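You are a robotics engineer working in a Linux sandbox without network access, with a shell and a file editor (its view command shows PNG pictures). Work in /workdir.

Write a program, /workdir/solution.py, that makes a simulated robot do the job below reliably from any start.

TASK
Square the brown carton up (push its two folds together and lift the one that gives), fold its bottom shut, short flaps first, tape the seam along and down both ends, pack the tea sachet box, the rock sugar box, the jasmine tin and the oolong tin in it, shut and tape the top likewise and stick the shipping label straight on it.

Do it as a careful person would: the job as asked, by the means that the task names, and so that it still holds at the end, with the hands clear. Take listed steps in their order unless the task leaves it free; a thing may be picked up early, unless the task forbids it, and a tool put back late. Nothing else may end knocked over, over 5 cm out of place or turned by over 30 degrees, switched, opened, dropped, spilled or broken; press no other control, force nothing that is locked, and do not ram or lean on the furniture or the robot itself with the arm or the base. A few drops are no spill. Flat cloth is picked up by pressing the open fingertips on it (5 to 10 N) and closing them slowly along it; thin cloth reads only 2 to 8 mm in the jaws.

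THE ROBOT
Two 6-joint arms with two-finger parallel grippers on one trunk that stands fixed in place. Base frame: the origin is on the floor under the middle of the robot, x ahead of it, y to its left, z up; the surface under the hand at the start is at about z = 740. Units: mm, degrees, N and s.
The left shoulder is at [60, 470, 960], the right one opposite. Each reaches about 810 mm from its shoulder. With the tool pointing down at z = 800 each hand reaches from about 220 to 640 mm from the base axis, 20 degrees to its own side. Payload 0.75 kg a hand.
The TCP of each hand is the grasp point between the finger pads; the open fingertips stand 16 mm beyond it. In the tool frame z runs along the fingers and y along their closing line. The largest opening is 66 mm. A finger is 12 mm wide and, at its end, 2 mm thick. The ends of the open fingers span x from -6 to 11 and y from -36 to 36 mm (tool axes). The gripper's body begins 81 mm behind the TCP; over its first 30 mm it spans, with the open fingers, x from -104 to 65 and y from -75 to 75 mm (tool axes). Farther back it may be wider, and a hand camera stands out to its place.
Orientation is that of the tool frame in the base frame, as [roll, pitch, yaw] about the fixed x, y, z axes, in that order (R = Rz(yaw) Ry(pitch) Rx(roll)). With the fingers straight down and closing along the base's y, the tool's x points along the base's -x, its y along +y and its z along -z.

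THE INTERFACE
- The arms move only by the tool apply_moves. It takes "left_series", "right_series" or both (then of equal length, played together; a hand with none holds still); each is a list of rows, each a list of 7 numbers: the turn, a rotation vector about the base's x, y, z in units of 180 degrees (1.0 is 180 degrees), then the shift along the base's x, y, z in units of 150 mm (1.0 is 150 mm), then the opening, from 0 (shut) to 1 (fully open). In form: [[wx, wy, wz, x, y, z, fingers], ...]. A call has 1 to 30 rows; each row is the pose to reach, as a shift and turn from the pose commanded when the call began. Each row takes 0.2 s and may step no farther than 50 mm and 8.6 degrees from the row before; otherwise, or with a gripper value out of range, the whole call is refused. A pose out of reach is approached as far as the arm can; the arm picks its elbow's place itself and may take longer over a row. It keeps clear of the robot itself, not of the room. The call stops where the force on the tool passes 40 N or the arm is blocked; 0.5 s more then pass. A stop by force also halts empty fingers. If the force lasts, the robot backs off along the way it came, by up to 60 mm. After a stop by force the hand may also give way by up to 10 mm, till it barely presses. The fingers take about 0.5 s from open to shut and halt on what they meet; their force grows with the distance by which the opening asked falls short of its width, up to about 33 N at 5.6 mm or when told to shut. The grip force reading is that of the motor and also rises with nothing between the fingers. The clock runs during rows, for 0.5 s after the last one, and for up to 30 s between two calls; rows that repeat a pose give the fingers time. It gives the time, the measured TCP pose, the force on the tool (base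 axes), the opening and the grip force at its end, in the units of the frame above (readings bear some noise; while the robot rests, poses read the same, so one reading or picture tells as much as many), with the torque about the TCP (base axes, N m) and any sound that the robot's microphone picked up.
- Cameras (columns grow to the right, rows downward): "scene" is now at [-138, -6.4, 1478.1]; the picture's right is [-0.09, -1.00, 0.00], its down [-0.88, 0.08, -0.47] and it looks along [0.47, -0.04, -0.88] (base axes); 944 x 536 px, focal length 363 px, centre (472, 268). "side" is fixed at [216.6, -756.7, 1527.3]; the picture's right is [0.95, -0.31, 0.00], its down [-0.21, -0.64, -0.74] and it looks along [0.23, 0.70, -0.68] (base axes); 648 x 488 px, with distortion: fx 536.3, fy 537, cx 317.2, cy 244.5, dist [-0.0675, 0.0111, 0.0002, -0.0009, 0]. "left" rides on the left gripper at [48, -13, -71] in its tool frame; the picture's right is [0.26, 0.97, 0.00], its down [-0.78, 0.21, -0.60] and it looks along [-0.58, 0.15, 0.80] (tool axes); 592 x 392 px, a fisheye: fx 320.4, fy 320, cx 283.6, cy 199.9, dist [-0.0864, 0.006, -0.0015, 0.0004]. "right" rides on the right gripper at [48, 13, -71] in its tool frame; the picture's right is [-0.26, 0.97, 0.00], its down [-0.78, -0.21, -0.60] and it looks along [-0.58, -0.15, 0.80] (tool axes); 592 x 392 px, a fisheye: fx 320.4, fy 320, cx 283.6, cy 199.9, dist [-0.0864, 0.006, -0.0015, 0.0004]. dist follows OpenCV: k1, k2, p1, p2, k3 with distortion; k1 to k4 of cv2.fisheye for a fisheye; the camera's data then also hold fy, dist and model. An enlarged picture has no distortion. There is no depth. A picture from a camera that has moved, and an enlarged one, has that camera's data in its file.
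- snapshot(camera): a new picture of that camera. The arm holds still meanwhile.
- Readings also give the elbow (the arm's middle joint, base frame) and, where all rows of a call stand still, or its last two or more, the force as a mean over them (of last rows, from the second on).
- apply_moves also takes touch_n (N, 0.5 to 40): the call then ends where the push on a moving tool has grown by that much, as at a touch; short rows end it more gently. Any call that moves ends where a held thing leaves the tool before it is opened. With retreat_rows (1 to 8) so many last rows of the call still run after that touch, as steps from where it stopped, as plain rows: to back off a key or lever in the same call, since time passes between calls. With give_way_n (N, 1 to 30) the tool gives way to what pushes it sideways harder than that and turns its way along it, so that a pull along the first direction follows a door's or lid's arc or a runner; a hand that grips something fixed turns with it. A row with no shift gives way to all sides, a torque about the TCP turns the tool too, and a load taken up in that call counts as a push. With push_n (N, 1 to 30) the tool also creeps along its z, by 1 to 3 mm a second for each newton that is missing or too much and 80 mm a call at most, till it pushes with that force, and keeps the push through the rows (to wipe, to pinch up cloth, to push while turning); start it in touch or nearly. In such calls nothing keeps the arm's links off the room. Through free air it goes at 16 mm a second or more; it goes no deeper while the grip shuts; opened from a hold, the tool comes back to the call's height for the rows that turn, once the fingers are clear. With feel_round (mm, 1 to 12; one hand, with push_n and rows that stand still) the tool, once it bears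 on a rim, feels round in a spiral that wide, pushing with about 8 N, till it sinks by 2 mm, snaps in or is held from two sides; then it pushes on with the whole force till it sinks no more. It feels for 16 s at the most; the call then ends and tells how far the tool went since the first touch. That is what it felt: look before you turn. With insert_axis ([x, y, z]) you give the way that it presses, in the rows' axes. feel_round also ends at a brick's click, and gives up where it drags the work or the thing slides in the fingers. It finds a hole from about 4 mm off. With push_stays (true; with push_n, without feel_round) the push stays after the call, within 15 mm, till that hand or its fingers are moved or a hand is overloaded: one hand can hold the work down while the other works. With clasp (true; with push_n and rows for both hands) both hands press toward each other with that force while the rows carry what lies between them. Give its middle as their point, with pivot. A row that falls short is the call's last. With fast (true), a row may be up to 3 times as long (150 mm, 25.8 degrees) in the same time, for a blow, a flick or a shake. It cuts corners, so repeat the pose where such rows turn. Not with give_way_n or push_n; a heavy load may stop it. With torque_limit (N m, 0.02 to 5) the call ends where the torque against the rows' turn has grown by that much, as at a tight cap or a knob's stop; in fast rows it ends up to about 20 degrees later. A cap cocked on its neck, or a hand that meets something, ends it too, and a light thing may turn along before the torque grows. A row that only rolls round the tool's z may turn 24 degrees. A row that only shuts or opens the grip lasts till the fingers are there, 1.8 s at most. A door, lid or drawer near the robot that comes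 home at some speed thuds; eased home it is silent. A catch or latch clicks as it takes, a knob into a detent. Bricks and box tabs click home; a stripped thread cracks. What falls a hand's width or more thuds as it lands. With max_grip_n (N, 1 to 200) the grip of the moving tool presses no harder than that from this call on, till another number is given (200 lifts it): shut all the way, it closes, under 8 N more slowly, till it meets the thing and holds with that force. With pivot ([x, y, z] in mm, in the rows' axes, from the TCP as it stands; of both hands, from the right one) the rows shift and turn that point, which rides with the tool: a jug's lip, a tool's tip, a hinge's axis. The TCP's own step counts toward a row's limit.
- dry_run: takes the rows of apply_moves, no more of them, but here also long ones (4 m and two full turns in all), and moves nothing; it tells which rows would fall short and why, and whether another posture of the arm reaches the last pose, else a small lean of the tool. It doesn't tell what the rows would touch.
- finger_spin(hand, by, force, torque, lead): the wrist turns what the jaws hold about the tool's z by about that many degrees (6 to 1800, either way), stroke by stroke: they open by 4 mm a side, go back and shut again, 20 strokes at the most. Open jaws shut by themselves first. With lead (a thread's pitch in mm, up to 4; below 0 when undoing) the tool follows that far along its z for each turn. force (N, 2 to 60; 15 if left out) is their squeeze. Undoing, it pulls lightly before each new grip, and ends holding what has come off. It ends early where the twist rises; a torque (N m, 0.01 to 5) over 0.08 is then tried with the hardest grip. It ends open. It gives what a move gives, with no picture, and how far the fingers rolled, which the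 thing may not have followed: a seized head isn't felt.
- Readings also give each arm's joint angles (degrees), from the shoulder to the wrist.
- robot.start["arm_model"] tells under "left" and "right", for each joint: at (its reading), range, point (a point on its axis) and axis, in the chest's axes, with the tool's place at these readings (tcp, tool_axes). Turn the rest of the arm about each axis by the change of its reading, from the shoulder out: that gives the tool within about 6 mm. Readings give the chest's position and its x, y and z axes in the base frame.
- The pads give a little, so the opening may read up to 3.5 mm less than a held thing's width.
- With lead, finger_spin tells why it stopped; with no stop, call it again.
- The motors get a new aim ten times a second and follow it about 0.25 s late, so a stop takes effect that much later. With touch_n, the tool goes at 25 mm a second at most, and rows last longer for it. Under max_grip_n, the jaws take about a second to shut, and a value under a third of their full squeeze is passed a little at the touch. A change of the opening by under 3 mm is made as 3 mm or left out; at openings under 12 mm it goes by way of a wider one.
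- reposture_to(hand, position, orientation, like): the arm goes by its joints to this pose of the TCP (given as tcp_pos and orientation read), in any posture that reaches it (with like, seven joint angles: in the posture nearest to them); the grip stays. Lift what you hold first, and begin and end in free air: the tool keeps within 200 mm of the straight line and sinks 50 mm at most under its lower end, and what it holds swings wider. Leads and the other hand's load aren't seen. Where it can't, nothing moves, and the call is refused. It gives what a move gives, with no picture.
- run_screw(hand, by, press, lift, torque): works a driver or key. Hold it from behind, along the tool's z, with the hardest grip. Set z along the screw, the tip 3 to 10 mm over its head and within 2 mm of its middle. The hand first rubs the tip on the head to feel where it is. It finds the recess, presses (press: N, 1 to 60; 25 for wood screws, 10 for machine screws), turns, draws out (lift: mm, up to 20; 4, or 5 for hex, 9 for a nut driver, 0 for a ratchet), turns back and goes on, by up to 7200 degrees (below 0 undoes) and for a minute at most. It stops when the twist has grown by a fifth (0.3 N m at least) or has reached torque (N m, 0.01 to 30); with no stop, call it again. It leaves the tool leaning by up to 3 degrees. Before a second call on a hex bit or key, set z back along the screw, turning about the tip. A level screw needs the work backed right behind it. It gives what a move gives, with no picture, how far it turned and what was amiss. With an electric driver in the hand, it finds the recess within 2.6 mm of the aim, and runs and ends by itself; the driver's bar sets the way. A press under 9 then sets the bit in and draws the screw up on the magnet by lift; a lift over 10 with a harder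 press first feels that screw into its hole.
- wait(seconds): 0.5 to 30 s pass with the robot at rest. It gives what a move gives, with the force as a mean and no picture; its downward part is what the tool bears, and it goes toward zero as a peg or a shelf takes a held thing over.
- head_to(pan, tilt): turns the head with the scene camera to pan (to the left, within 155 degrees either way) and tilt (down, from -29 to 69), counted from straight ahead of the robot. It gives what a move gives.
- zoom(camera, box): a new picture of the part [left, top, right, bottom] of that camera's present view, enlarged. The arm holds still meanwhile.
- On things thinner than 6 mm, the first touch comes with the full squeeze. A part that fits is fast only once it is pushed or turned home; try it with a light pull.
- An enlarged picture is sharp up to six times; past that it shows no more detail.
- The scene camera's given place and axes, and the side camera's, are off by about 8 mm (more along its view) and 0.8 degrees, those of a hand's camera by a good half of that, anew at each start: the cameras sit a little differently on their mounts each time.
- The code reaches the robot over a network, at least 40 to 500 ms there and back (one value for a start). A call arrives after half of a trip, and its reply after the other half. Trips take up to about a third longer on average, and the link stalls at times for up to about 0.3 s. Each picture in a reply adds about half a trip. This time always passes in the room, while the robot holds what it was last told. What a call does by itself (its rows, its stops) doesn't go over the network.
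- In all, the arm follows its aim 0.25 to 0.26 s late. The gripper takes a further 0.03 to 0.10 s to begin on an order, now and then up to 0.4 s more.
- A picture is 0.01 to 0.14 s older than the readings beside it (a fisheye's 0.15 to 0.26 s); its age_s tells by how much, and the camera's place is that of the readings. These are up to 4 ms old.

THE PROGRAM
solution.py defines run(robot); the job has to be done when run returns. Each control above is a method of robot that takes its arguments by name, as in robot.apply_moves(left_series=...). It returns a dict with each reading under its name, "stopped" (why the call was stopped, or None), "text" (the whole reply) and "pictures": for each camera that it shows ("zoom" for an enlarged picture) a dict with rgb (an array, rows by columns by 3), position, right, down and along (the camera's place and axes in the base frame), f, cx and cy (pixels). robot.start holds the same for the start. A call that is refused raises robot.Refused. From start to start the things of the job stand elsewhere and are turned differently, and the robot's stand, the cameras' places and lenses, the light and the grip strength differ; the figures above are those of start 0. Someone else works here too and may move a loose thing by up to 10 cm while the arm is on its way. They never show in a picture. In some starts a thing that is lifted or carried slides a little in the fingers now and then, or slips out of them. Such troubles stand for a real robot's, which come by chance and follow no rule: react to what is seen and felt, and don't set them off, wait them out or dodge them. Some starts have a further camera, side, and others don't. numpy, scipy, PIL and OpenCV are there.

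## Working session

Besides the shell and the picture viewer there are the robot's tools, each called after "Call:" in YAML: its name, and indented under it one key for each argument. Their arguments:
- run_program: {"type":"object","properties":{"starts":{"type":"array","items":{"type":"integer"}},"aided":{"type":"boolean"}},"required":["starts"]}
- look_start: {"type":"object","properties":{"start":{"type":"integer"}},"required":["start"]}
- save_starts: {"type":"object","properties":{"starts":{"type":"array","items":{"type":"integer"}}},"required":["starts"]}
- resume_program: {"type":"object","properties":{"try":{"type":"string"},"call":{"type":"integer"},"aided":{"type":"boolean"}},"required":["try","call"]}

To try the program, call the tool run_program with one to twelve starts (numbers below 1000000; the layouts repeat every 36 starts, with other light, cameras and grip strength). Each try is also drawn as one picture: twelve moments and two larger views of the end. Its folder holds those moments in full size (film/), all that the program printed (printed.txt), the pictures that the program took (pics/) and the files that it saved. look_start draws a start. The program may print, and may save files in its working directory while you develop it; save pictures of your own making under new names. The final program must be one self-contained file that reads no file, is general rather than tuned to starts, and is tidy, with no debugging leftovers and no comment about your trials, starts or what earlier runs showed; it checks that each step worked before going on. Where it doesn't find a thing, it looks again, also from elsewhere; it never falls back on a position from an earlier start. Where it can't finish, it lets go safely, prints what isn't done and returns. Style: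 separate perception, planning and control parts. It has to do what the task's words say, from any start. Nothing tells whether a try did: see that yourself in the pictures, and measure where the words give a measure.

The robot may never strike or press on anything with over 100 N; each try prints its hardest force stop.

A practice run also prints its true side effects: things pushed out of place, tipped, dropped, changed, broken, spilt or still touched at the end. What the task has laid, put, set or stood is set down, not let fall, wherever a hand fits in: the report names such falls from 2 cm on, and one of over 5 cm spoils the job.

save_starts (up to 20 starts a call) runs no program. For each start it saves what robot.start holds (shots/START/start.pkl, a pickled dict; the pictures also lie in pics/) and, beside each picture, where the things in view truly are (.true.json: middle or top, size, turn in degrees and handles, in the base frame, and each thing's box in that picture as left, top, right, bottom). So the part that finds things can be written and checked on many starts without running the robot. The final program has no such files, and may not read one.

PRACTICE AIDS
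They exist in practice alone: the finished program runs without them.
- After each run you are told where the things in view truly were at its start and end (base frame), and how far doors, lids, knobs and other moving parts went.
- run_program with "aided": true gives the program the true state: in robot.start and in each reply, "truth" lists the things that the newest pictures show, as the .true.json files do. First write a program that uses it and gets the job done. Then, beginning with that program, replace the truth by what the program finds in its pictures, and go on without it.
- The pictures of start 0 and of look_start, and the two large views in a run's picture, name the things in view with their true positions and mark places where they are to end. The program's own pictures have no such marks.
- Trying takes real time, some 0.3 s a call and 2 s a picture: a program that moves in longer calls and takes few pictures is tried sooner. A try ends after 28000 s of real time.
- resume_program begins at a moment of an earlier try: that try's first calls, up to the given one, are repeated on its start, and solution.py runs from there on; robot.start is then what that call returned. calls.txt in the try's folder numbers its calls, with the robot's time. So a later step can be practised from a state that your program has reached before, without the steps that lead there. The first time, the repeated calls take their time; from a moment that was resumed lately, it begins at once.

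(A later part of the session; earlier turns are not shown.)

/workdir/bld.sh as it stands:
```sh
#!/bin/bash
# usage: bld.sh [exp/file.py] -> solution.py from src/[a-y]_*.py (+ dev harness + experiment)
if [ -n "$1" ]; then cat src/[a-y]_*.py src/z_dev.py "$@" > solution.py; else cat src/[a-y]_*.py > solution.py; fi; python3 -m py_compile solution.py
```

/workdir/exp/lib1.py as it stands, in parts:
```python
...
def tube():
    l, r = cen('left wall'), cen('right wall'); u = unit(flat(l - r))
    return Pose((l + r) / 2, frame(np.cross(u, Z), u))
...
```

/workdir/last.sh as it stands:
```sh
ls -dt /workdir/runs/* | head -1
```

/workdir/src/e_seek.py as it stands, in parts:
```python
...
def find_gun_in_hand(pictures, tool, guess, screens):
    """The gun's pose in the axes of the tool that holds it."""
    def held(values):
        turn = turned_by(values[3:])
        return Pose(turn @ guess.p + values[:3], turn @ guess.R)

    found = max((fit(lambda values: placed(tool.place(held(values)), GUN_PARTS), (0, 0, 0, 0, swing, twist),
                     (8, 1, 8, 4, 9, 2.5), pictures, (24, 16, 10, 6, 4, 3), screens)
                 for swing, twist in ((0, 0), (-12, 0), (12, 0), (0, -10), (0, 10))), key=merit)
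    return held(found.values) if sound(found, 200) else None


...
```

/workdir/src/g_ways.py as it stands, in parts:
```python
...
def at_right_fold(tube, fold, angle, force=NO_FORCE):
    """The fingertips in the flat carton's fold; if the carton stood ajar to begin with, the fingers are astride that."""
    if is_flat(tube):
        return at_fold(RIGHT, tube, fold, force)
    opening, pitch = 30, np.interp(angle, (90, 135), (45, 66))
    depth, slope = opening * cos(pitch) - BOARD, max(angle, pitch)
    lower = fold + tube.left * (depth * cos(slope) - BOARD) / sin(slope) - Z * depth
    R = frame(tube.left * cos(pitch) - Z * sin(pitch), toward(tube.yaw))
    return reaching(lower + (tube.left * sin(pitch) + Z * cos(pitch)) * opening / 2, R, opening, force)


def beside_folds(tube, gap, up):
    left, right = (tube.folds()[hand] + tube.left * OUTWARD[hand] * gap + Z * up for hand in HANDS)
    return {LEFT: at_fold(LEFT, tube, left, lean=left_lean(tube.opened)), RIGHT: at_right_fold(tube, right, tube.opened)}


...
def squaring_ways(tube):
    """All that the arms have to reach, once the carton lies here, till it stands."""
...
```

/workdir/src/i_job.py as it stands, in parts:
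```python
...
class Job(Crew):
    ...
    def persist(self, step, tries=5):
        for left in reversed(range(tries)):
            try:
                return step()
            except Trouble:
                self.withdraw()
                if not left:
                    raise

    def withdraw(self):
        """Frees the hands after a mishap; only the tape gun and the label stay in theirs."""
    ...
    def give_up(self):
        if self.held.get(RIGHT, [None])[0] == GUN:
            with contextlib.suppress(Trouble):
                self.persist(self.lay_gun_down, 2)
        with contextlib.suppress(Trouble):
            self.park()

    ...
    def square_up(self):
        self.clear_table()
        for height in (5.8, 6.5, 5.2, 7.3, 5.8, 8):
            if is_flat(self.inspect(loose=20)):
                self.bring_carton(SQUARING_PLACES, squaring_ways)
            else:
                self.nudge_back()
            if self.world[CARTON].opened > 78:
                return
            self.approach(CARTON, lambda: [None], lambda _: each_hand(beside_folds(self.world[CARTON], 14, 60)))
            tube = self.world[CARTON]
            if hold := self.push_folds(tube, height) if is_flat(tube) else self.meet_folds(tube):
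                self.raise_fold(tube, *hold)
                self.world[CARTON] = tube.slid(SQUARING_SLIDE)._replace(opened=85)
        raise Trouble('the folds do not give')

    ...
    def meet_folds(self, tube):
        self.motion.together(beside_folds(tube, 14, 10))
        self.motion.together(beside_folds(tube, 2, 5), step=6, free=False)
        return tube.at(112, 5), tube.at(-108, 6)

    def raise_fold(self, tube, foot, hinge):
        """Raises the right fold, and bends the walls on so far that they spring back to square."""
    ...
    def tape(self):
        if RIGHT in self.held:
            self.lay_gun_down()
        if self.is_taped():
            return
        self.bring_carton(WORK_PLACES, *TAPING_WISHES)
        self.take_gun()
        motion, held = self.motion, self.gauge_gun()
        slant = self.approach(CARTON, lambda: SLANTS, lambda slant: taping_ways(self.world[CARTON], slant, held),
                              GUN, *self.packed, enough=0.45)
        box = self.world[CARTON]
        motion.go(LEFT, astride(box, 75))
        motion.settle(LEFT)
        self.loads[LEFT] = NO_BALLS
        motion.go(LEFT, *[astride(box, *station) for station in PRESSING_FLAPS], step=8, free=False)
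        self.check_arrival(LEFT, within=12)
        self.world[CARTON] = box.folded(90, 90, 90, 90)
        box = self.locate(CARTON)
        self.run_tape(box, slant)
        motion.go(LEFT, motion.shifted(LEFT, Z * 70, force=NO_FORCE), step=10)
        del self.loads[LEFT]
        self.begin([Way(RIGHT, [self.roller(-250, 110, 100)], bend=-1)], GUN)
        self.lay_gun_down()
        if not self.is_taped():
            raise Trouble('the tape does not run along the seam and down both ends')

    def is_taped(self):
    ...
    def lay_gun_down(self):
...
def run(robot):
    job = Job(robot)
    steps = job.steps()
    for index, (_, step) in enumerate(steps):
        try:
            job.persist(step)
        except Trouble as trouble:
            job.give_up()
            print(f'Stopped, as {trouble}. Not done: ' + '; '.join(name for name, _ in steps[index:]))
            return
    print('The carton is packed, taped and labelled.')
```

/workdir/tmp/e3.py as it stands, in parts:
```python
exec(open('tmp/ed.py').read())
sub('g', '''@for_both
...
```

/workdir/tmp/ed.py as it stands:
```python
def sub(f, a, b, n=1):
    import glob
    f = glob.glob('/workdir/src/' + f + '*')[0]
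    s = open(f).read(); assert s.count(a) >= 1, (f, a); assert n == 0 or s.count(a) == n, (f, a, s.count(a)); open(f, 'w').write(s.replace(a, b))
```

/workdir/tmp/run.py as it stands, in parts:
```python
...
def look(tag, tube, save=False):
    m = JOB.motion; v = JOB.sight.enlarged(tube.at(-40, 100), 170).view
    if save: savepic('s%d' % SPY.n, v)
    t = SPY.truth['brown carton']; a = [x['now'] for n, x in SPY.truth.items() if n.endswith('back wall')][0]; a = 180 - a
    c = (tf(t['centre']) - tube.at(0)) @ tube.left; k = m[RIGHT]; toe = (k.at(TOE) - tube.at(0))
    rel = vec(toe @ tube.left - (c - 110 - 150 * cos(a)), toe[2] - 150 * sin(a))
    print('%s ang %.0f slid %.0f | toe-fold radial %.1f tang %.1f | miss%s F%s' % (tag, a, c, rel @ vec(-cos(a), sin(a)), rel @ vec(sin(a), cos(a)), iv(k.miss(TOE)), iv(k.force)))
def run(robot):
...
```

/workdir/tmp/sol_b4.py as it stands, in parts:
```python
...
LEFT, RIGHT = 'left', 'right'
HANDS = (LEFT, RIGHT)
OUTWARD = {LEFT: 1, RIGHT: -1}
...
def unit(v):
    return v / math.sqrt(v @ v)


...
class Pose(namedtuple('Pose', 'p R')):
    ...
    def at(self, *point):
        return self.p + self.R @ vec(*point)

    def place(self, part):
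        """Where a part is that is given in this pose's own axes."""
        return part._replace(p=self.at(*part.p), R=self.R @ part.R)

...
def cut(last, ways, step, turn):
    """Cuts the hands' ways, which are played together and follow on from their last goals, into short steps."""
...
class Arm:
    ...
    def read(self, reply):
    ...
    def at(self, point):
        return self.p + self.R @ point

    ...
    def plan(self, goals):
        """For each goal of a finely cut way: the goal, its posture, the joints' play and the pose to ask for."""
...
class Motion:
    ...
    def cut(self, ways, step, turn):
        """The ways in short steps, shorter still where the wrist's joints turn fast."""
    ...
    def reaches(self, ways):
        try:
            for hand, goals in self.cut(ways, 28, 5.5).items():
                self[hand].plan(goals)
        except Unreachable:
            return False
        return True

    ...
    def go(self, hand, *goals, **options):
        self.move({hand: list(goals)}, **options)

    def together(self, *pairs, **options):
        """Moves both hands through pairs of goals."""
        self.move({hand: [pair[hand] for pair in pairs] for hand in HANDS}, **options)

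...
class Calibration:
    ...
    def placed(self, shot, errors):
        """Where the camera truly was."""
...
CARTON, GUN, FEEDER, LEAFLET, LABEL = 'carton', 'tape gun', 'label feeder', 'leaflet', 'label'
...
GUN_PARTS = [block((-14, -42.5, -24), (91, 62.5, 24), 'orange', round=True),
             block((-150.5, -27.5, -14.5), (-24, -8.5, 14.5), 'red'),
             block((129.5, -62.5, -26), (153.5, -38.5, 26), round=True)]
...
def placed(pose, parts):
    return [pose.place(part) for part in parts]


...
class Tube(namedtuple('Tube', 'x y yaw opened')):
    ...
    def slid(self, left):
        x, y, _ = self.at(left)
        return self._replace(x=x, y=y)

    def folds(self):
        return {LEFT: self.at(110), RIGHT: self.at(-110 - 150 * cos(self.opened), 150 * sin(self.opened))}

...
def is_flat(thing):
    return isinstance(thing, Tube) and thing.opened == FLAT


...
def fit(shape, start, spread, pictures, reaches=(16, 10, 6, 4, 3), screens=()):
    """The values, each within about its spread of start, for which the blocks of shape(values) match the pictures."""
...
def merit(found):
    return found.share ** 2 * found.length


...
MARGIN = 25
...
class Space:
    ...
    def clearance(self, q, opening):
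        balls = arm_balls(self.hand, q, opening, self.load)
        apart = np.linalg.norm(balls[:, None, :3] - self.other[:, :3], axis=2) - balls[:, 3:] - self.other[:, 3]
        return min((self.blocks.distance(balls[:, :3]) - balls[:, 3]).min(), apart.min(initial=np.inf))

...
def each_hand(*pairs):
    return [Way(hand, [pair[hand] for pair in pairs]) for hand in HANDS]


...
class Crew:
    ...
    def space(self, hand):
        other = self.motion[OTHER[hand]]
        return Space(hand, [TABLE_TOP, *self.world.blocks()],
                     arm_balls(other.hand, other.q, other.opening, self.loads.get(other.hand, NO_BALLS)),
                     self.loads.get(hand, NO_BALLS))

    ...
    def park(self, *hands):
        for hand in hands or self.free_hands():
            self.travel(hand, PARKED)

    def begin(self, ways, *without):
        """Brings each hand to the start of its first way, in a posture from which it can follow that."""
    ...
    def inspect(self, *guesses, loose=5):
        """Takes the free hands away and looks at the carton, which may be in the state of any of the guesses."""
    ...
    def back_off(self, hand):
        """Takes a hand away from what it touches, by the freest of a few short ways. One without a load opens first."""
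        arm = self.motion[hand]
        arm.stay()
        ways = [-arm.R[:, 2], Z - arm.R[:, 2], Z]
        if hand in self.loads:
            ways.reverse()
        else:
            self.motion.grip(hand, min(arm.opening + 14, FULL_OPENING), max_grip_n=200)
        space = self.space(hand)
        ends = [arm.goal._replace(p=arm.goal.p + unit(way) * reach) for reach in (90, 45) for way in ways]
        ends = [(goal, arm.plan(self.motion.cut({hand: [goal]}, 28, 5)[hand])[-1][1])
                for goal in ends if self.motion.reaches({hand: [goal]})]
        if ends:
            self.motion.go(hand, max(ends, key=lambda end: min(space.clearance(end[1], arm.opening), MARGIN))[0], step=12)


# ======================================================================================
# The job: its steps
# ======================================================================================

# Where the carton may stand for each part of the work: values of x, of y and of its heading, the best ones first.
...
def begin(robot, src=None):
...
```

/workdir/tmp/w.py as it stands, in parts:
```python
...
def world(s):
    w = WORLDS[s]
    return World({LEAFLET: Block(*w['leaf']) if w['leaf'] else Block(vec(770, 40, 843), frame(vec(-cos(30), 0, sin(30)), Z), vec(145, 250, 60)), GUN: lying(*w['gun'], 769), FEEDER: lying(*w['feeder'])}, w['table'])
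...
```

```bash
cd /workdir && cat > tmp/e19.py <<'E'
exec(open('tmp/ed.py').read())
sub('e_seek', """    found = max((fit(lambda values: placed(tool.place(held(values)), GUN_PARTS), (0, 0, 0, 0, swing, twist),
                     (8, 1, 8, 4, 9, 2.5), pictures, (24, 16, 10, 6, 4, 3), screens)
                 for swing, twist in ((0, 0), (-12, 0), (12, 0), (0, -10), (0, 10))), key=merit)
""", """    fits = [fit(lambda values: placed(tool.place(held(values)), GUN_PARTS), (0, 0, 0, 0, swing, twist),
                (8, 1, 8, 4, 9, 2.5), pictures, (24, 16, 10, 6, 4, 3), screens)
            for swing, twist in ((0, 0), (-12, 0), (12, 0), (0, -10), (0, 10))]
    found = max(fits, key=lambda each: merit(each) / (1 + (each.values[5] / 18) ** 2))  # it seldom twists the jaws apart
""")
sub('h', """        space = self.space(hand)
        ends = [arm.goal._replace(p=arm.goal.p + unit(way) * reach) for reach in (90, 45) for way in ways]
        ends = [(goal, arm.plan(self.motion.cut({hand: [goal]}, 28, 5)[hand])[-1][1])
                for goal in ends if self.motion.reaches({hand: [goal]})]
        if ends:
            self.motion.go(hand, max(ends, key=lambda end: min(space.clearance(end[1], arm.opening), MARGIN))[0], step=12)
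""", """        space = self.space(hand)

        def room(goal):
            return min(space.clearance(arm.plan(self.motion.cut({hand: [goal]}, 28, 5)[hand])[-1][1], arm.opening), MARGIN)

        ends, sideways = ([arm.goal._replace(p=arm.goal.p + unit(way) * reach) for reach in (90, 45) for way in each]
                          for each in (ways, [Z + X, Z + Y * OUTWARD[hand]]))
        ends = sorted((goal for goal in ends if self.motion.reaches({hand: [goal]})), key=room, reverse=True)
        for goal in ends[:1] + sideways + ends[1:]:
            with contextlib.suppress(Trouble):
                return self.motion.go(hand, goal, step=12)
""")
sub('i', """            except Trouble:
                self.withdraw()
                if not left:""", """            except Trouble:
                with contextlib.suppress(Trouble):
                    self.withdraw()
                if not left:""")
sub('i', """        if RIGHT in self.held:
            self.lay_gun_down()
        if self.is_taped():""", """        if RIGHT in self.held:
            self.park()
            self.lay_gun_down()
        if self.is_taped():""")
sub('i', """        except Trouble as trouble:
            job.give_up()""", """        except (Trouble, ValueError) as trouble:
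            job.give_up()""")
E
python3 tmp/e19.py; cat tmp/xs.py; cat tmp/run.py | tail -32
```

```text
def sq_setup(robot, run, start, ck, tube, miss, force, hz, lz):
    global SPY, JOB
    sys.stdout = open('log.txt', 'w', buffering=1); SPY = Spy(robot, 0)
    JOB, index, truth, SPY.tf = _Up(open('/workdir/runs/%03d_start%d/ck%d.pkl' % (run, start, ck), 'rb')).load()
    m = JOB.motion; JOB.world[CARTON] = tube; left = tube.left
    for h in HANDS: m[h].read(robot.start); m[h].trim = np.zeros(3), np.eye(3)
    toe = m[RIGHT].at(TOE) + left * miss
    hinge = at_height(toe + left * 150 * cos(16), TABLE + hz)
    m[RIGHT].goal = on_arc(tube, hinge, 16, left * force)
    m[LEFT].goal = at_fold(LEFT, tube, at_height(m[LEFT].at(TOE) - left * 1, TABLE + lz), -left * force - Z * 5)
    for h in HANDS:
        a = m[h]; a.plan_q = next_posture(h, a.goal.p, a.goal.R, a.q); a.play = np.zeros(6) if h == LEFT else np.sign(a.plan_q - next_posture(h, on_arc(tube, hinge, 14).p, a.goal.R, a.q)); a.sent = a.aim(a.goal, a.plan_q, a.play)
    return m, m[LEFT].at(TOE), hinge
def look(tag, tube, save=False):
    m = JOB.motion; v = JOB.sight.enlarged(tube.at(-40, 100), 170).view
    if save: savepic('s%d' % SPY.n, v)
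    t = SPY.truth['brown carton']; a = [x['now'] for n, x in SPY.truth.items() if n.endswith('back wall')][0]; a = 180 - a
    c = (tf(t['centre']) - tube.at(0)) @ tube.left; k = m[RIGHT]; toe = (k.at(TOE) - tube.at(0))
    rel = vec(toe @ tube.left - (c - 110 - 150 * cos(a)), toe[2] - 150 * sin(a))
    print('%s ang %.0f slid %.0f | toe-fold radial %.1f tang %.1f | miss%s F%s' % (tag, a, c, rel @ vec(-cos(a), sin(a)), rel @ vec(sin(a), cos(a)), iv(k.miss(TOE)), iv(k.force)))
def sq_setup(robot, run, start, ck, tube, miss, force, hz, lz):
    global SPY, JOB
    sys.stdout = open('log.txt', 'w', buffering=1); SPY = Spy(robot, 0)
    JOB, index, truth, SPY.tf = _Up(open('/workdir/runs/%03d_start%d/ck%d.pkl' % (run, start, ck), 'rb')).load()
    m = JOB.motion; JOB.world[CARTON] = tube; left = tube.left
    for h in HANDS: m[h].read(robot.start); m[h].trim = np.zeros(3), np.eye(3)
    toe = m[RIGHT].at(TOE) + left * miss
    hinge = at_height(toe + left * 150 * cos(16), TABLE + hz)
    m[RIGHT].goal = on_arc(tube, hinge, 16, left * force)
    m[LEFT].goal = at_fold(LEFT, tube, at_height(m[LEFT].at(TOE) - left * 1, TABLE + lz), -left * force - Z * 5)
    for h in HANDS:
        a = m[h]; a.plan_q = next_posture(h, a.goal.p, a.goal.R, a.q); a.play = np.zeros(6) if h == LEFT else np.sign(a.plan_q - next_posture(h, on_arc(tube, hinge, 14).p, a.goal.R, a.q)); a.sent = a.aim(a.goal, a.plan_q, a.play)
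    return m, m[LEFT].at(TOE), hinge
def look(tag, tube, save=False):
    m = JOB.motion; v = JOB.sight.enlarged(tube.at(-40, 100), 170).view
    if save: savepic('s%d' % SPY.n, v)
    t = SPY.truth['brown carton']; a = [x['now'] for n, x in SPY.truth.items() if n.endswith('back wall')][0]; a = 180 - a
    c = (tf(t['centre']) - tube.at(0)) @ tube.left; k = m[RIGHT]; toe = (k.at(TOE) - tube.at(0))
    rel = vec(toe @ tube.left - (c - 110 - 150 * cos(a)), toe[2] - 150 * sin(a))
    print('%s ang %.0f slid %.0f | toe-fold radial %.1f tang %.1f | miss%s F%s' % (tag, a, c, rel @ vec(-cos(a), sin(a)), rel @ vec(sin(a), cos(a)), iv(k.miss(TOE)), iv(k.force)))
def run(robot):
    tube = Tube(357, 19, 0, 1); motion, foot, hinge = sq_setup(robot, 103, 9, 171, tube, -13.5, 31, 9.0, 2.5); left = tube.left
    VERB.update(['raise_fold', 'meet_folds', 'nudge_back'])
    motion.together(*[raising_fold(tube, foot, hinge, angle) for angle in (24, 32, 45, 58, 70, 80)], step=8, free=False); look('80', tube)
    motion.go(RIGHT, on_arc(tube, hinge, 84, left * 3, 3), free=False)
    motion.go(LEFT, motion.shifted(LEFT, left * 50 + Z * 5, force=NO_FORCE), step=6)
    motion.shift(LEFT, Z * 150 + left * 20); look('left away', tube)
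    motion.go(RIGHT, on_arc(tube, hinge, 100, up=-10), on_arc(tube, hinge, 80, up=60), step=12); look('away', tube)
    JOB.world[CARTON] = tube.slid(SQUARING_SLIDE)._replace(opened=85)
    JOB.clear_table = lambda: None
    try: JOB.persist(JOB.square_up, 1)
    except Trouble as e: print('GAVE', e)
```

```bash
cd /workdir && ./bld.sh tmp/run.py
```

```text
(no output)
```

Call:
resume_program:
  try: "103_start9"
  call: 248
  aided: true

```text
start 9: the program ran to its end; ended at 670 s after 33 calls; force stops 0; side effects: none; picture: runs/107_start9/film.png
truly, at the start (base frame, mm): brown carton middle [325.0, -9.0, 742.0], turned -89.0 degrees; tea sachet box middle [561.0, 299.0, 761.0], turned -81.0 degrees; brown carton inside top [280.0, -10.0, 818.0], turned -89.0 degrees; rock sugar box middle [580.0, 55.0, 758.0], turned -127.0 degrees; jasmine tin middle [373.0, 185.0, 761.0], turned -26.0 degrees; oolong tin middle [334.0, 305.0, 761.0], turned 37.0 degrees; shipping label middle [437.0, -340.0, 815.0], turned -88.0 degrees; brown carton left wall middle [324.0, 26.0, 748.0], turned to 2.0 degrees (shut 90.0, open 0.0); brown carton left bottom flap middle [239.0, 25.0, 748.0], turned to 0.0 degrees (shut 90.0, open 0.0); brown carton front bottom flap middle [236.0, -11.0, 742.0], turned to 0.0 degrees (shut 90.0, open 0.0); brown carton back wall middle [327.0, -159.0, 751.0], turned to 178.0 degrees (shut 90.0, open 0.0); brown carton back bottom flap middle [238.0, -160.0, 751.0], turned to 0.0 degrees (shut 90.0, open 0.0); brown carton left top flap middle [409.0, 27.0, 748.0], turned to 0.0 degrees (shut 90.0, open 0.0); brown carton front top flap middle [414.0, -8.0, 742.0], turned to 0.0 degrees (shut 90.0, open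 0.0); brown carton back top flap middle [416.0, -158.0, 751.0], turned to 0.0 degrees (shut 90.0, open 0.0); label feeder middle [463.0, -339.0, 777.0], turned -88.0 degrees
truly, at the end (base frame, mm): brown carton middle [370.0, 67.0, 742.0], turned -91.0 degrees; tea sachet box middle [561.0, 299.0, 761.0], turned -81.0 degrees; brown carton inside top [325.0, 68.0, 818.0], turned -91.0 degrees; rock sugar box middle [508.0, 450.0, 758.0], turned -69.0 degrees; jasmine tin middle [342.0, 405.0, 761.0], turned -23.0 degrees; oolong tin middle [435.0, 404.0, 761.0], turned 57.0 degrees; shipping label middle [437.0, -340.0, 815.0], turned -88.0 degrees; brown carton left wall middle [370.0, 107.0, 770.0], turned to 19.3 degrees (shut 90.0, open 0.0); brown carton left top flap middle [455.0, 106.0, 770.0], turned to 0.0 degrees (shut 90.0, open 0.0); brown carton left bottom flap middle [286.0, 108.0, 770.0], turned to 0.0 degrees (shut 90.0, open 0.0); brown carton right wall middle [367.0, -114.0, 767.0], turned to 19.3 degrees (shut 90.0, open 0.0); label feeder middle [463.0, -339.0, 777.0], turned -88.0 degrees; brown carton back wall middle [367.0, -74.0, 795.0], turned to 160.7 degrees (shut 90.0, open 0.0); brown carton right bottom flap middle [282.0, -113.0, 767.0], turned to -0.0 degrees (shut 90.0, open 0.0); brown carton right top flap middle [452.0, -115.0, 767.0], turned to 0.0 degrees (shut 90.0, open 0.0); brown carton front top flap middle [459.0, 66.0, 742.0], turned to 0.7 degrees (shut 90.0, open 0.0)
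truly, parts that move: brown carton left wall turns from 90 (shut) to 0 (open) degrees: 2 at the start, 2 to 86.2 on the way, 19.3 at the end; brown carton left bottom flap turns from 90 (shut) to 0 (open) degrees: 0 at the start, 0 to 0 on the way, 0 at the end; brown carton front bottom flap turns from 90 (shut) to 0 (open) degrees: 0 at the start, 0 to 0.2 on the way, 0.2 at the end; brown carton back wall turns from 90 (shut) to 0 (open) degrees: 178 at the start, 93.8 to 178 on the way, 160.7 at the end; brown carton back bottom flap turns from 90 (shut) to 0 (open) degrees: 0 at the start, 0 to 0 on the way, 0 at the end; brown carton left top flap turns from 90 (shut) to 0 (open) degrees: 0 at the start, 0 to 0 on the way, 0 at the end; brown carton front top flap turns from 90 (shut) to 0 (open) degrees: 0 at the start, 0 to 0.7 on the way, 0.7 at the end; brown carton back top flap turns from 90 (shut) to 0 (open) degrees: 0 at the start, 0 to 0.1 on the way, 0.1 at the end
```

```bash
cd /workdir; d=$(./last.sh); echo $d; cut -c1-260 $d/log.txt
```

```text
/workdir/runs/107_start9
80 ang 84 slid 18 | toe-fold radial 3.0 tang -11.3 | miss(21,0,6) F(-2,-6,6)
left away ang 31 slid 44 | toe-fold radial -32.4 tang 120.1 | miss(18,-4,-2) F(-1,-2,-0)
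away ang 31 slid 44 | toe-fold radial 8.4 tang 156.2 | miss(17,2,1) F(2,2,-1)
  [13] see carton (362,64,-1,31) 0.83/1935 n1 err(-1,-0) y0.1 
  [26] see carton (362,63,-1,31) 0.69/2715 n3 err(-1,1) y-0.1 BBF:0 BTF:0 BW
  [27] meet_folds | l p(364,193,749) miss(-1,-1,-1) r0 F(-0,0,2) w7.6 | r p(360,-167,822) miss(-1,0,-2) r0 F(2,-1,2) w30.0
  [28] meet_folds | l p(366,187,744) miss(-3,-6,-1) r0 F(-7,17,12) w7.6 | r p(362,-163,813) miss(-2,8,2) r1 F(-4,-16,8) w31.2
  [28] TROUBLE the right arm cannot reach [360. -75. 897.] @ persist:2217 square_up:2358 raise_fold:2424
  [28]  | l p(366,187,744) miss(-3,-6,-1) r0 F(-7,17,12) w7.6 | r p(362,-163,813) miss(-2,8,2) r1 F(-4,-16,8) w31.2
GAVE the right arm cannot reach [360. -75. 897.]
```

```bash
cd /workdir && cat > tmp/e19.py <<'E'
exec(open('tmp/ed.py').read())
sub('i', "lambda _: each_hand(beside_folds(self.world[CARTON], 14, 60)))", "lambda _: squaring_ways(self.world[CARTON])[:2])")
sub('i', "self.motion.together(beside_folds(tube, 2, 5), step=6, free=False)", "self.motion.together(beside_folds(tube, 6, 6), step=6, free=False)")
sub('i', "return tube.at(112, 5), tube.at(-108, 6)", "return tube.at(115, 6), tube.at(-113, 6)")
E
python3 tmp/e19.py; ./bld.sh tmp/run.py
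```

```text
(no output)
```

Call:
resume_program:
  try: "103_start9"
  call: 248
  aided: true

```text
start 9: the program ran to its end; ended at 855 s after 86 calls; force stops 0; side effects: none; picture: runs/108_start9/film.png
truly, at the start (base frame, mm): brown carton middle [325.0, -9.0, 742.0], turned -89.0 degrees; tea sachet box middle [561.0, 299.0, 761.0], turned -81.0 degrees; brown carton inside top [280.0, -10.0, 818.0], turned -89.0 degrees; rock sugar box middle [580.0, 55.0, 758.0], turned -127.0 degrees; jasmine tin middle [373.0, 185.0, 761.0], turned -26.0 degrees; oolong tin middle [334.0, 305.0, 761.0], turned 37.0 degrees; shipping label middle [437.0, -340.0, 815.0], turned -88.0 degrees; brown carton left wall middle [324.0, 26.0, 748.0], turned to 2.0 degrees (shut 90.0, open 0.0); brown carton left bottom flap middle [239.0, 25.0, 748.0], turned to 0.0 degrees (shut 90.0, open 0.0); brown carton front bottom flap middle [236.0, -11.0, 742.0], turned to 0.0 degrees (shut 90.0, open 0.0); brown carton back wall middle [327.0, -159.0, 751.0], turned to 178.0 degrees (shut 90.0, open 0.0); brown carton back bottom flap middle [238.0, -160.0, 751.0], turned to 0.0 degrees (shut 90.0, open 0.0); brown carton left top flap middle [409.0, 27.0, 748.0], turned to 0.0 degrees (shut 90.0, open 0.0); brown carton front top flap middle [414.0, -8.0, 742.0], turned to 0.0 degrees (shut 90.0, open 0.0); brown carton back top flap middle [416.0, -158.0, 751.0], turned to 0.0 degrees (shut 90.0, open 0.0); label feeder middle [463.0, -339.0, 777.0], turned -88.0 degrees
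truly, at the end (base frame, mm): brown carton middle [587.0, -435.0, 788.0], turned 115.0 degrees; tea sachet box middle [561.0, 299.0, 761.0], turned -81.0 degrees; rock sugar box middle [508.0, 450.0, 758.0], turned -69.0 degrees; jasmine tin middle [342.0, 405.0, 761.0], turned -23.0 degrees; oolong tin middle [435.0, 404.0, 761.0], turned 57.0 degrees; shipping label middle [437.0, -340.0, 815.0], turned -88.0 degrees; brown carton right top flap middle [482.0, -410.0, 905.0], turned to 0.0 degrees (shut 90.0, open 0.0); brown carton back top flap middle [535.0, -534.0, 926.0], turned to 0.1 degrees (shut 90.0, open 0.0); brown carton right wall middle [559.0, -374.0, 905.0], turned to 91.1 degrees (shut 90.0, open 0.0); brown carton back wall middle [615.0, -497.0, 926.0], turned to 88.9 degrees (shut 90.0, open 0.0); red tape gun middle [324.0, -513.0, 769.0], turned -27.0 degrees; brown carton front top flap middle [506.0, -472.0, 789.0], turned to 0.9 degrees (shut 90.0, open 0.0); label feeder middle [463.0, -339.0, 777.0], turned -88.0 degrees
truly, parts that move: brown carton left wall turns from 90 (shut) to 0 (open) degrees: 2 at the start, 2 to 135.1 on the way, 68.3 at the end; brown carton left bottom flap turns from 90 (shut) to 0 (open) degrees: 0 at the start, 0 to 0 on the way, 0 at the end; brown carton front bottom flap turns from 90 (shut) to 0 (open) degrees: 0 at the start, 0 to 1.2 on the way, 1.2 at the end; brown carton back wall turns from 90 (shut) to 0 (open) degrees: 178 at the start, 45 to 178 on the way, 88.9 at the end; brown carton back bottom flap turns from 90 (shut) to 0 (open) degrees: 0 at the start, 0 to 0.1 on the way, 0.1 at the end; brown carton left top flap turns from 90 (shut) to 0 (open) degrees: 0 at the start, -1.4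 to 0 on the way, -1.4 at the end; brown carton front top flap turns from 90 (shut) to 0 (open) degrees: 0 at the start, 0 to 0.9 on the way, 0.9 at the end; brown carton back top flap turns from 90 (shut) to 0 (open) degrees: 0 at the start, 0 to 0.1 on the way, 0.1 at the end
```

```bash
cd /workdir; d=$(./last.sh); echo $d; cut -c1-260 $d/log.txt
```

```text
/workdir/runs/108_start9
80 ang 84 slid 18 | toe-fold radial 2.9 tang -11.2 | miss(21,1,6) F(-2,-6,6)
left away ang 31 slid 47 | toe-fold radial -30.4 tang 118.4 | miss(19,-3,-2) F(-3,-2,0)
away ang 31 slid 47 | toe-fold radial 9.6 tang 156.9 | miss(18,1,0) F(3,4,-0)
  [13] see carton (361,67,-2,31) 0.86/1990 n1 err(-1,-0) y-0.2 
  [27] see carton (361,67,-1,31) 0.73/2830 n3 err(-1,-0) y-0.4 BBF:0 BTF:0 BW
  [28] meet_folds | l p(365,195,750) miss(-1,1,-2) r0 F(0,0,2) w7.6 | r p(358,-164,821) miss(-3,1,-2) r1 F(2,0,1) w30.0
  [29] meet_folds | l p(364,192,744) miss(-0,-3,-0) r0 F(-6,10,8) w7.6 | r p(356,-158,814) miss(-0,3,2) r1 F(-3,-9,5) w30.4
  [30] raise_fold | l p(367,195,747) miss(-3,-10,2) r1 F(1,16,7) w7.6 | r p(363,-63,899) miss(-5,1,-12) r2 F(-0,-11,19) w28.0
  [31] raise_fold | r p(363,-40,900) miss(-5,6,-11) r2 F(-2,-9,32) w26.0
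  [32] raise_fold | l p(364,236,753) miss(1,-0,1) r0 F(2,-1,-3) w7.6
  [33] raise_fold | l p(367,257,904) miss(-1,-1,-1) r0 F(1,-1,-2) w7.6
  [34] raise_fold | r p(366,60,855) miss(-6,8,-19) r1 F(-6,-14,27) w29.2
  [36] raise_fold | r p(358,-49,904) miss(-0,-2,-7) r1 F(4,3,1) w29.2
  [37] raise_fold | r p(358,-52,954) miss(0,1,3) r1 F(0,0,-3) w30.0
  [44] see carton NONE 0.00/5 n1 
  [47] see carton NONE 0.19/620 n3 
  [50] see carton NONE 0.30/1150 n4 
  [54] see carton NONE 0.16/595 n4 
  [59] see carton NONE 0.15/590 n4 
  [65] see carton NONE 0.07/245 n4 
  [69] see carton NONE 0.25/1030 n4 
  [74] see carton NONE 0.25/1080 n4 
  [78] see carton NONE 0.18/600 n4 
  [81] TROUBLE the carton is not to be found @ persist:2217 square_up:2349 inspect:2145 locate:2132
  [81]  | l p(294,472,1057) miss(4,-2,1) r0 F(0,0,-0) w7.6 | r p(298,-471,1056) miss(1,1,2) r0 F(2,1,1) w30.0
GAVE the carton is not to be found
```

```bash
cd /workdir && ls runs/108_start9/film runs/108_start9/pics | head -60; grep -n "" runs/108_start9/calls.txt | sed -n 28,46p
```

```text
runs/108_start9/film:
00_582s.png
01_617s.png
02_617s.png
03_651s.png
04_690s.png
05_690s.png
06_731s.png
07_731s.png
08_771s.png
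09_812s.png
10_812s.png
11_855s.png

runs/108_start9/pics:
291_zoom.json
291_zoom.png
295_zoom.json
295_zoom.png
297_zoom.json
297_zoom.png
303_zoom.json
303_zoom.png
315_right.json
315_right.png
317_left.json
317_left.png
318_zoom.json
318_zoom.png
336_zoom.json
336_zoom.png
337_zoom.json
337_zoom.png
338_zoom.json
338_zoom.png
339_zoom.json
339_zoom.png
342_left.json
342_left.png
347_left.json
347_left.png
352_left.json
352_left.png
359_right.json
359_right.png
363_right.json
363_right.png
369_right.json
369_right.png
373_right.json
373_right.png
377_zoom.json
377_zoom.png
28:28 78.0 s apply_moves
29:29 80.7 s apply_moves
30:30 82.0 s wait
31:31 82.2 s snapshot
32:32 86.9 s apply_moves
33:33 88.2 s wait
34:34 88.4 s snapshot
35:35 94.5 s apply_moves
36:36 96.3 s apply_moves
37:37 97.6 s wait
38:38 97.8 s snapshot
39:39 104.8 s apply_moves
40:40 106.1 s wait
41:41 106.4 s snapshot
42:42 113.3 s apply_moves
43:43 118.9 s apply_moves
44:44 120.1 s apply_moves
45:45 124.8 s apply_moves
46:46 126.0 s wait
```

View /workdir/runs/108_start9/film.png

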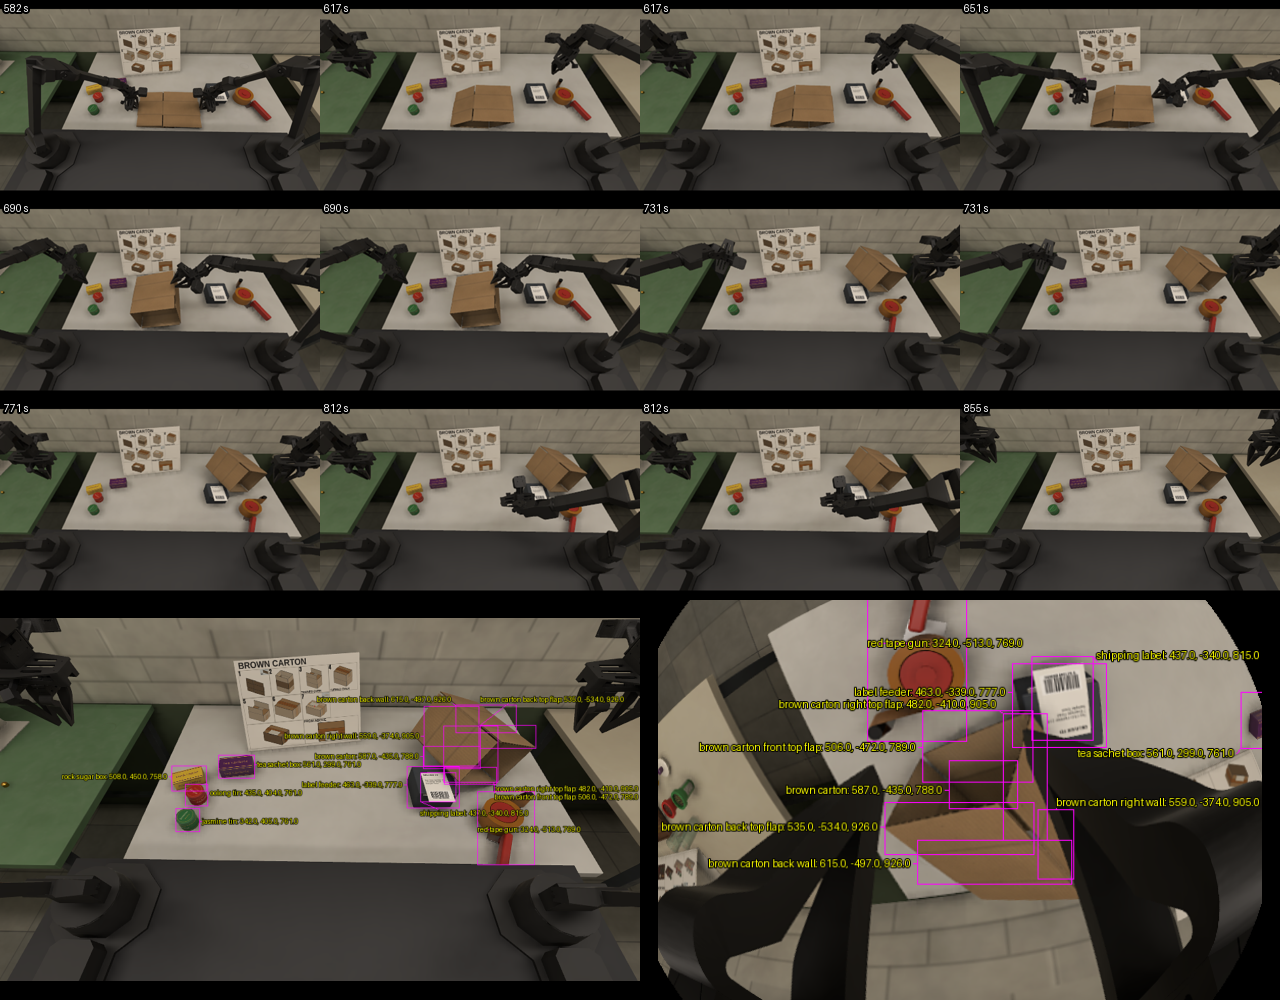

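```bash
cd /workdir && cat > tmp/e19.py <<'E'
exec(open('tmp/ed.py').read())
sub('g', "opening, pitch = 30, np.interp(angle, (90, 135), (45, 66))", "opening, pitch = np.interp(angle, (12, 32), (22, 50)), np.interp(angle, (90, 135), (45, 62))")
sub('i', "return tube.at(115, 6), tube.at(-113, 6)", "return tube.at(114, 6), tube.at(-108, 3)")
s=open('tmp/run.py').read()
s=s[:s.index("    JOB.world[CARTON] = tube.slid")]+"""    t = JOB.inspect(tube.slid(47)._replace(opened=31), loose=20)
    JOB.begin(squaring_ways(t)[:2], CARTON)
    JOB.raise_fold(t, *JOB.meet_folds(t)); look('end', t, True)
"""
open('tmp/run.py','w').write(s)
E
python3 tmp/e19.py; grep -n "def is_flat" -A3 src/*.py; ./bld.sh tmp/run.py
```

```text
src/d_shapes.py:90:def is_flat(thing):
src/d_shapes.py-91-    return isinstance(thing, Tube) and thing.opened == FLAT
src/d_shapes.py-92-
src/d_shapes.py-93-
```

Call:
resume_program:
  try: "103_start9"
  call: 248
  aided: true

```text
start 9: the program ran to its end; ended at 679 s after 33 calls; force stops 0; side effects: none; picture: runs/109_start9/film.png
truly, at the start (base frame, mm): brown carton middle [325.0, -9.0, 742.0], turned -89.0 degrees; tea sachet box middle [561.0, 299.0, 761.0], turned -81.0 degrees; brown carton inside top [280.0, -10.0, 818.0], turned -89.0 degrees; rock sugar box middle [580.0, 55.0, 758.0], turned -127.0 degrees; jasmine tin middle [373.0, 185.0, 761.0], turned -26.0 degrees; oolong tin middle [334.0, 305.0, 761.0], turned 37.0 degrees; shipping label middle [437.0, -340.0, 815.0], turned -88.0 degrees; brown carton left wall middle [324.0, 26.0, 748.0], turned to 2.0 degrees (shut 90.0, open 0.0); brown carton left bottom flap middle [239.0, 25.0, 748.0], turned to 0.0 degrees (shut 90.0, open 0.0); brown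 carton front bottom flap middle [236.0, -11.0, 742.0], turned to 0.0 degrees (shut 90.0, open 0.0); brown carton back wall middle [327.0, -159.0, 751.0], turned to 178.0 degrees (shut 90.0, open 0.0); brown carton back bottom flap middle [238.0, -160.0, 751.0], turned to 0.0 degrees (shut 90.0, open 0.0); brown carton left top flap middle [409.0, 27.0, 748.0], turned to 0.0 degrees (shut 90.0, open 0.0); brown carton front top flap middle [414.0, -8.0, 742.0], turned to 0.0 degrees (shut 90.0, open 0.0); brown carton back top flap middle [416.0, -158.0, 751.0], turned to 0.0 degrees (shut 90.0, open 0.0); label feeder middle [463.0, -339.0, 777.0], turned -88.0 degrees
truly, at the end (base frame, mm): brown carton middle [368.0, 75.0, 742.0], turned -92.0 degrees; tea sachet box middle [561.0, 299.0, 761.0], turned -81.0 degrees; brown carton inside top [323.0, 77.0, 818.0], turned -92.0 degrees; rock sugar box middle [508.0, 450.0, 758.0], turned -69.0 degrees; jasmine tin middle [342.0, 405.0, 761.0], turned -23.0 degrees; oolong tin middle [435.0, 404.0, 761.0], turned 57.0 degrees; shipping label middle [437.0, -340.0, 815.0], turned -88.0 degrees; brown carton back wall middle [364.0, -70.0, 783.0], turned to 165.7 degrees (shut 90.0, open 0.0); brown carton back bottom flap middle [275.0, -67.0, 783.0], turned to 0.0 degrees (shut 90.0, open 0.0); brown carton back top flap middle [452.0, -73.0, 783.0], turned to 0.1 degrees (shut 90.0, open 0.0); brown carton left wall middle [369.0, 113.0, 764.0], turned to 14.3 degrees (shut 90.0, open 0.0); brown carton right bottom flap middle [278.0, -105.0, 760.0], turned to -0.0 degrees (shut 90.0, open 0.0); brown carton left top flap middle [454.0, 111.0, 764.0], turned to 0.0 degrees (shut 90.0, open 0.0); brown carton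 left bottom flap middle [284.0, 116.0, 764.0], turned to 0.0 degrees (shut 90.0, open 0.0); brown carton front bottom flap middle [279.0, 78.0, 742.0], turned to 0.3 degrees (shut 90.0, open 0.0); brown carton front top flap middle [457.0, 73.0, 742.0], turned to 0.8 degrees (shut 90.0, open 0.0)
truly, parts that move: brown carton left wall turns from 90 (shut) to 0 (open) degrees: 2 at the start, 2 to 86.5 on the way, 14.3 at the end; brown carton left bottom flap turns from 90 (shut) to 0 (open) degrees: 0 at the start, 0 to 0 on the way, 0 at the end; brown carton front bottom flap turns from 90 (shut) to 0 (open) degrees: 0 at the start, 0 to 0.3 on the way, 0.3 at the end; brown carton back wall turns from 90 (shut) to 0 (open) degrees: 178 at the start, 93.5 to 178 on the way, 165.7 at the end; brown carton back bottom flap turns from 90 (shut) to 0 (open) degrees: 0 at the start, 0 to 0 on the way, 0 at the end; brown carton left top flap turns from 90 (shut) to 0 (open) degrees: 0 at the start, 0 to 0 on the way, 0 at the end; brown carton front top flap turns from 90 (shut) to 0 (open) degrees: 0 at the start, 0 to 0.8 on the way, 0.8 at the end; brown carton back top flap turns from 90 (shut) to 0 (open) degrees: 0 at the start, 0 to 0.1 on the way, 0.1 at the end
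```

```bash
cd /workdir; d=$(./last.sh); echo $d; cut -c1-260 $d/log.txt
```

```text
/workdir/runs/109_start9
80 ang 84 slid 18 | toe-fold radial 3.0 tang -11.4 | miss(21,1,6) F(-2,-6,6)
left away ang 31 slid 52 | toe-fold radial -26.0 tang 115.6 | miss(19,-4,-2) F(-1,-2,-0)
away ang 31 slid 52 | toe-fold radial 14.6 tang 153.1 | miss(18,1,1) F(3,2,-1)
  [13] see carton (362,71,-1,31) 0.80/1845 n1 err(-1,1) y0.5 
  [23] meet_folds | l p(366,199,750) miss(-2,1,-2) r1 F(-0,-1,2) w7.6 | r p(360,-138,816) miss(-3,-1,-3) r1 F(-0,0,1) w48.8
  [24] meet_folds | l p(365,194,743) miss(-0,-2,1) r0 F(-2,2,1) w7.6 | r p(357,-131,809) miss(1,0,1) r0 F(-2,-2,1) w48.8
  [25] raise_fold | l p(361,187,747) miss(3,2,1) r1 F(-1,0,1) w7.6 | r p(350,-45,861) miss(9,1,15) r2 F(-3,-2,1) w48.8
  [26] raise_fold | r p(345,-33,835) miss(15,14,43) r5 F(-2,-3,1) w48.8
  [27] raise_fold | l p(365,239,753) miss(0,-0,0) r0 F(3,-0,-4) w7.6
  [28] raise_fold | l p(367,260,902) miss(-1,-1,1) r1 F(-1,-0,-2) w7.6
  [29] raise_fold | r p(355,53,795) miss(6,19,32) r5 F(-3,-6,1) w48.8
  [31] raise_fold | r p(359,-33,886) miss(1,-0,1) r0 F(3,4,-2) w48.8
  [32] raise_fold | r p(359,-35,945) miss(0,1,2) r0 F(-0,0,-2) w48.8
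end ang 14 slid 6 | toe-fold radial -98.2 tang 198.3 | miss(0,1,2) F(-0,0,-2)
```

```bash
cd /workdir && cat > tmp/e19.py <<'E'
exec(open('tmp/ed.py').read())
sub('g', "(12, 32), (22, 50))", "(12, 32), (22, 42))")
sub('g', """    left, right = (tube.folds()[hand] + tube.left * OUTWARD[hand] * gap + Z * up for hand in HANDS)
""", """    left = tube.folds()[LEFT] + tube.left * gap + Z * up
    right = tube.folds()[RIGHT] - tube.left * gap * (1 if is_flat(tube) else 3) + Z * up
""")
sub('i', "beside_folds(tube, 14, 10))\n        self.motion.together(beside_folds(tube, 6, 6), step=6", "beside_folds(tube, 14, 7))\n        self.motion.together(beside_folds(tube, 3, 5), step=6")
E
python3 tmp/e19.py; ./bld.sh tmp/run.py
```

```text
(no output)
```

Call:
resume_program:
  try: "103_start9"
  call: 248
  aided: true

```text
start 9: the program crashed; ended at 664 s after 27 calls; force stops 0; side effects: parcel right is still touched; parcel back is still touched; parcel left is still touched; picture: runs/110_start9/film.png
truly, at the start (base frame, mm): brown carton middle [325.0, -9.0, 742.0], turned -89.0 degrees; tea sachet box middle [561.0, 299.0, 761.0], turned -81.0 degrees; brown carton inside top [280.0, -10.0, 818.0], turned -89.0 degrees; rock sugar box middle [580.0, 55.0, 758.0], turned -127.0 degrees; jasmine tin middle [373.0, 185.0, 761.0], turned -26.0 degrees; oolong tin middle [334.0, 305.0, 761.0], turned 37.0 degrees; shipping label middle [437.0, -340.0, 815.0], turned -88.0 degrees; brown carton left wall middle [324.0, 26.0, 748.0], turned to 2.0 degrees (shut 90.0, open 0.0); brown carton left bottom flap middle [239.0, 25.0, 748.0], turned to 0.0 degrees (shut 90.0, open 0.0); brown carton front bottom flap middle [236.0, -11.0, 742.0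], turned to 0.0 degrees (shut 90.0, open 0.0); brown carton back wall middle [327.0, -159.0, 751.0], turned to 178.0 degrees (shut 90.0, open 0.0); brown carton back bottom flap middle [238.0, -160.0, 751.0], turned to 0.0 degrees (shut 90.0, open 0.0); brown carton left top flap middle [409.0, 27.0, 748.0], turned to 0.0 degrees (shut 90.0, open 0.0); brown carton front top flap middle [414.0, -8.0, 742.0], turned to 0.0 degrees (shut 90.0, open 0.0); brown carton back top flap middle [416.0, -158.0, 751.0], turned to 0.0 degrees (shut 90.0, open 0.0); label feeder middle [463.0, -339.0, 777.0], turned -88.0 degrees
truly, at the end (base frame, mm): brown carton middle [370.0, 130.0, 742.0], turned -91.0 degrees; tea sachet box middle [561.0, 299.0, 761.0], turned -81.0 degrees; brown carton inside top [325.0, 131.0, 819.0], turned -91.0 degrees; rock sugar box middle [508.0, 450.0, 758.0], turned -69.0 degrees; jasmine tin middle [342.0, 405.0, 761.0], turned -23.0 degrees; oolong tin middle [435.0, 404.0, 761.0], turned 57.0 degrees; shipping label middle [437.0, -340.0, 815.0], turned -88.0 degrees; brown carton left wall middle [371.0, 196.0, 804.0], turned to 52.1 degrees (shut 90.0, open 0.0); brown carton right wall middle [366.0, -27.0, 802.0], turned to 52.1 degrees (shut 90.0, open 0.0); brown carton back wall middle [368.0, 39.0, 864.0], turned to 127.9 degrees (shut 90.0, open 0.0); brown carton left top flap middle [456.0, 194.0, 804.0], turned to 0.0 degrees (shut 90.0, open 0.0); brown carton right bottom flap middle [281.0, -25.0, 802.0], turned to -0.0 degrees (shut 90.0, open 0.0); brown carton left bottom flap middle [286.0, 198.0, 804.0], turned to 0.0 degrees (shut 90.0, open 0.0); brown carton right top flap middle [451.0, -29.0, 802.0], turned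 to 0.0 degrees (shut 90.0, open 0.0); brown carton back bottom flap middle [279.0, 40.0, 864.0], turned to 0.0 degrees (shut 90.0, open 0.0); brown carton back top flap middle [456.0, 37.0, 864.0], turned to 0.1 degrees (shut 90.0, open 0.0)
truly, parts that move: brown carton left wall turns from 90 (shut) to 0 (open) degrees: 2 at the start, 2 to 86.4 on the way, 52.1 at the end; brown carton left bottom flap turns from 90 (shut) to 0 (open) degrees: 0 at the start, 0 to 0 on the way, 0 at the end; brown carton front bottom flap turns from 90 (shut) to 0 (open) degrees: 0 at the start, 0 to 0.3 on the way, 0.3 at the end; brown carton back wall turns from 90 (shut) to 0 (open) degrees: 178 at the start, 93.6 to 178 on the way, 127.9 at the end; brown carton back bottom flap turns from 90 (shut) to 0 (open) degrees: 0 at the start, 0 to 0 on the way, 0 at the end; brown carton left top flap turns from 90 (shut) to 0 (open) degrees: 0 at the start, 0 to 0 on the way, 0 at the end; brown carton front top flap turns from 90 (shut) to 0 (open) degrees: 0 at the start, 0 to 0.7 on the way, 0.7 at the end; brown carton back top flap turns from 90 (shut) to 0 (open) degrees: 0 at the start, 0 to 0.1 on the way, 0.1 at the end
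Traceback (most recent call last):
  File "solution.py", line 3139, in run
    JOB.raise_fold(t, *JOB.meet_folds(t)); look('end', t, True)
    ~~~~~~~~~~~~~~^^^^^^^^^^^^^^^^^^^^^^^
  File "solution.py", line 2428, in raise_fold
    motion.go(LEFT, motion.shifted(LEFT, left * 50 + Z * 5, force=NO_FORCE), step=6)
    ~~~~~~~~~^^^^^^^^^^^^^^^^^^^^^^^^^^^^^^^^^^^^^^^^^^^^^^^^^^^^^^^^^^^^^^^^^^^^^^^
  File "solution.py", line 446, in go
    self.move({hand: list(goals)}, **options)
    ~~~~~~~~~^^^^^^^^^^^^^^^^^^^^^^^^^^^^^^^^
  File "solution.py", line 2981, in new
    r = old(self, *a, **k); after(self, r, *a, **k); return r
  File "solution.py", line 398, in move
    raise Stopped(reply['stopped'])
<run_path>.Stopped: stopped in row 9 (right hand): the held thing left the tool; the commanded pose is now the measured one
```

```bash
cd /workdir; d=$(./last.sh); echo $d; cut -c1-260 $d/log.txt
```

```text
/workdir/runs/110_start9
80 ang 84 slid 18 | toe-fold radial 2.9 tang -11.2 | miss(21,1,6) F(-2,-6,6)
left away ang 31 slid 45 | toe-fold radial -32.1 tang 119.0 | miss(19,-4,-1) F(-1,-2,-0)
away ang 31 slid 45 | toe-fold radial 8.6 tang 157.2 | miss(18,1,0) F(3,2,-1)
  [13] see carton (362,64,-1,31) 0.78/1830 n1 err(-1,0) y0.2 
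  [23] meet_folds | l p(364,192,747) miss(0,2,-2) r0 F(1,-1,1) w7.6 | r p(359,-181,816) miss(-1,-0,-2) r0 F(2,0,2) w40.8
  [24] meet_folds | l p(364,184,742) miss(-0,-1,1) r0 F(-3,2,3) w7.6 | r p(359,-149,809) miss(-1,1,2) r1 F(-2,-1,2) w40.8
  [25] raise_fold | l p(365,187,746) miss(-1,-4,2) r0 F(0,7,5) w7.6 | r p(361,-61,867) miss(-1,8,12) r1 F(-2,-11,6) w53.6
  [26] raise_fold | r p(361,-40,874) miss(-1,12,8) r1 F(-4,-15,25) w56.0
   !! [27] STOP stopped in row 9 (right hand): the held thing left the tool; the commanded pose is now the measured one
```

```bash
cd /workdir && cat > tmp/e19.py <<'E'
exec(open('tmp/ed.py').read())
sub('g', "np.interp(angle, (12, 32), (22, 42))", "np.interp(angle, (12, 32, 70), (22, 42, 54))")
sub('i', "return tube.at(114, 6), tube.at(-108, 3)", "return tube.at(114, 6), tube.at(-121, 5)")
E
python3 tmp/e19.py; ./bld.sh tmp/run.py; (cd /workdir; OMP_NUM_THREADS=1 nohup python3 mock.py 9,31 > tmp/mock19.txt 2>&1 &)
```

```text
(no output)
```

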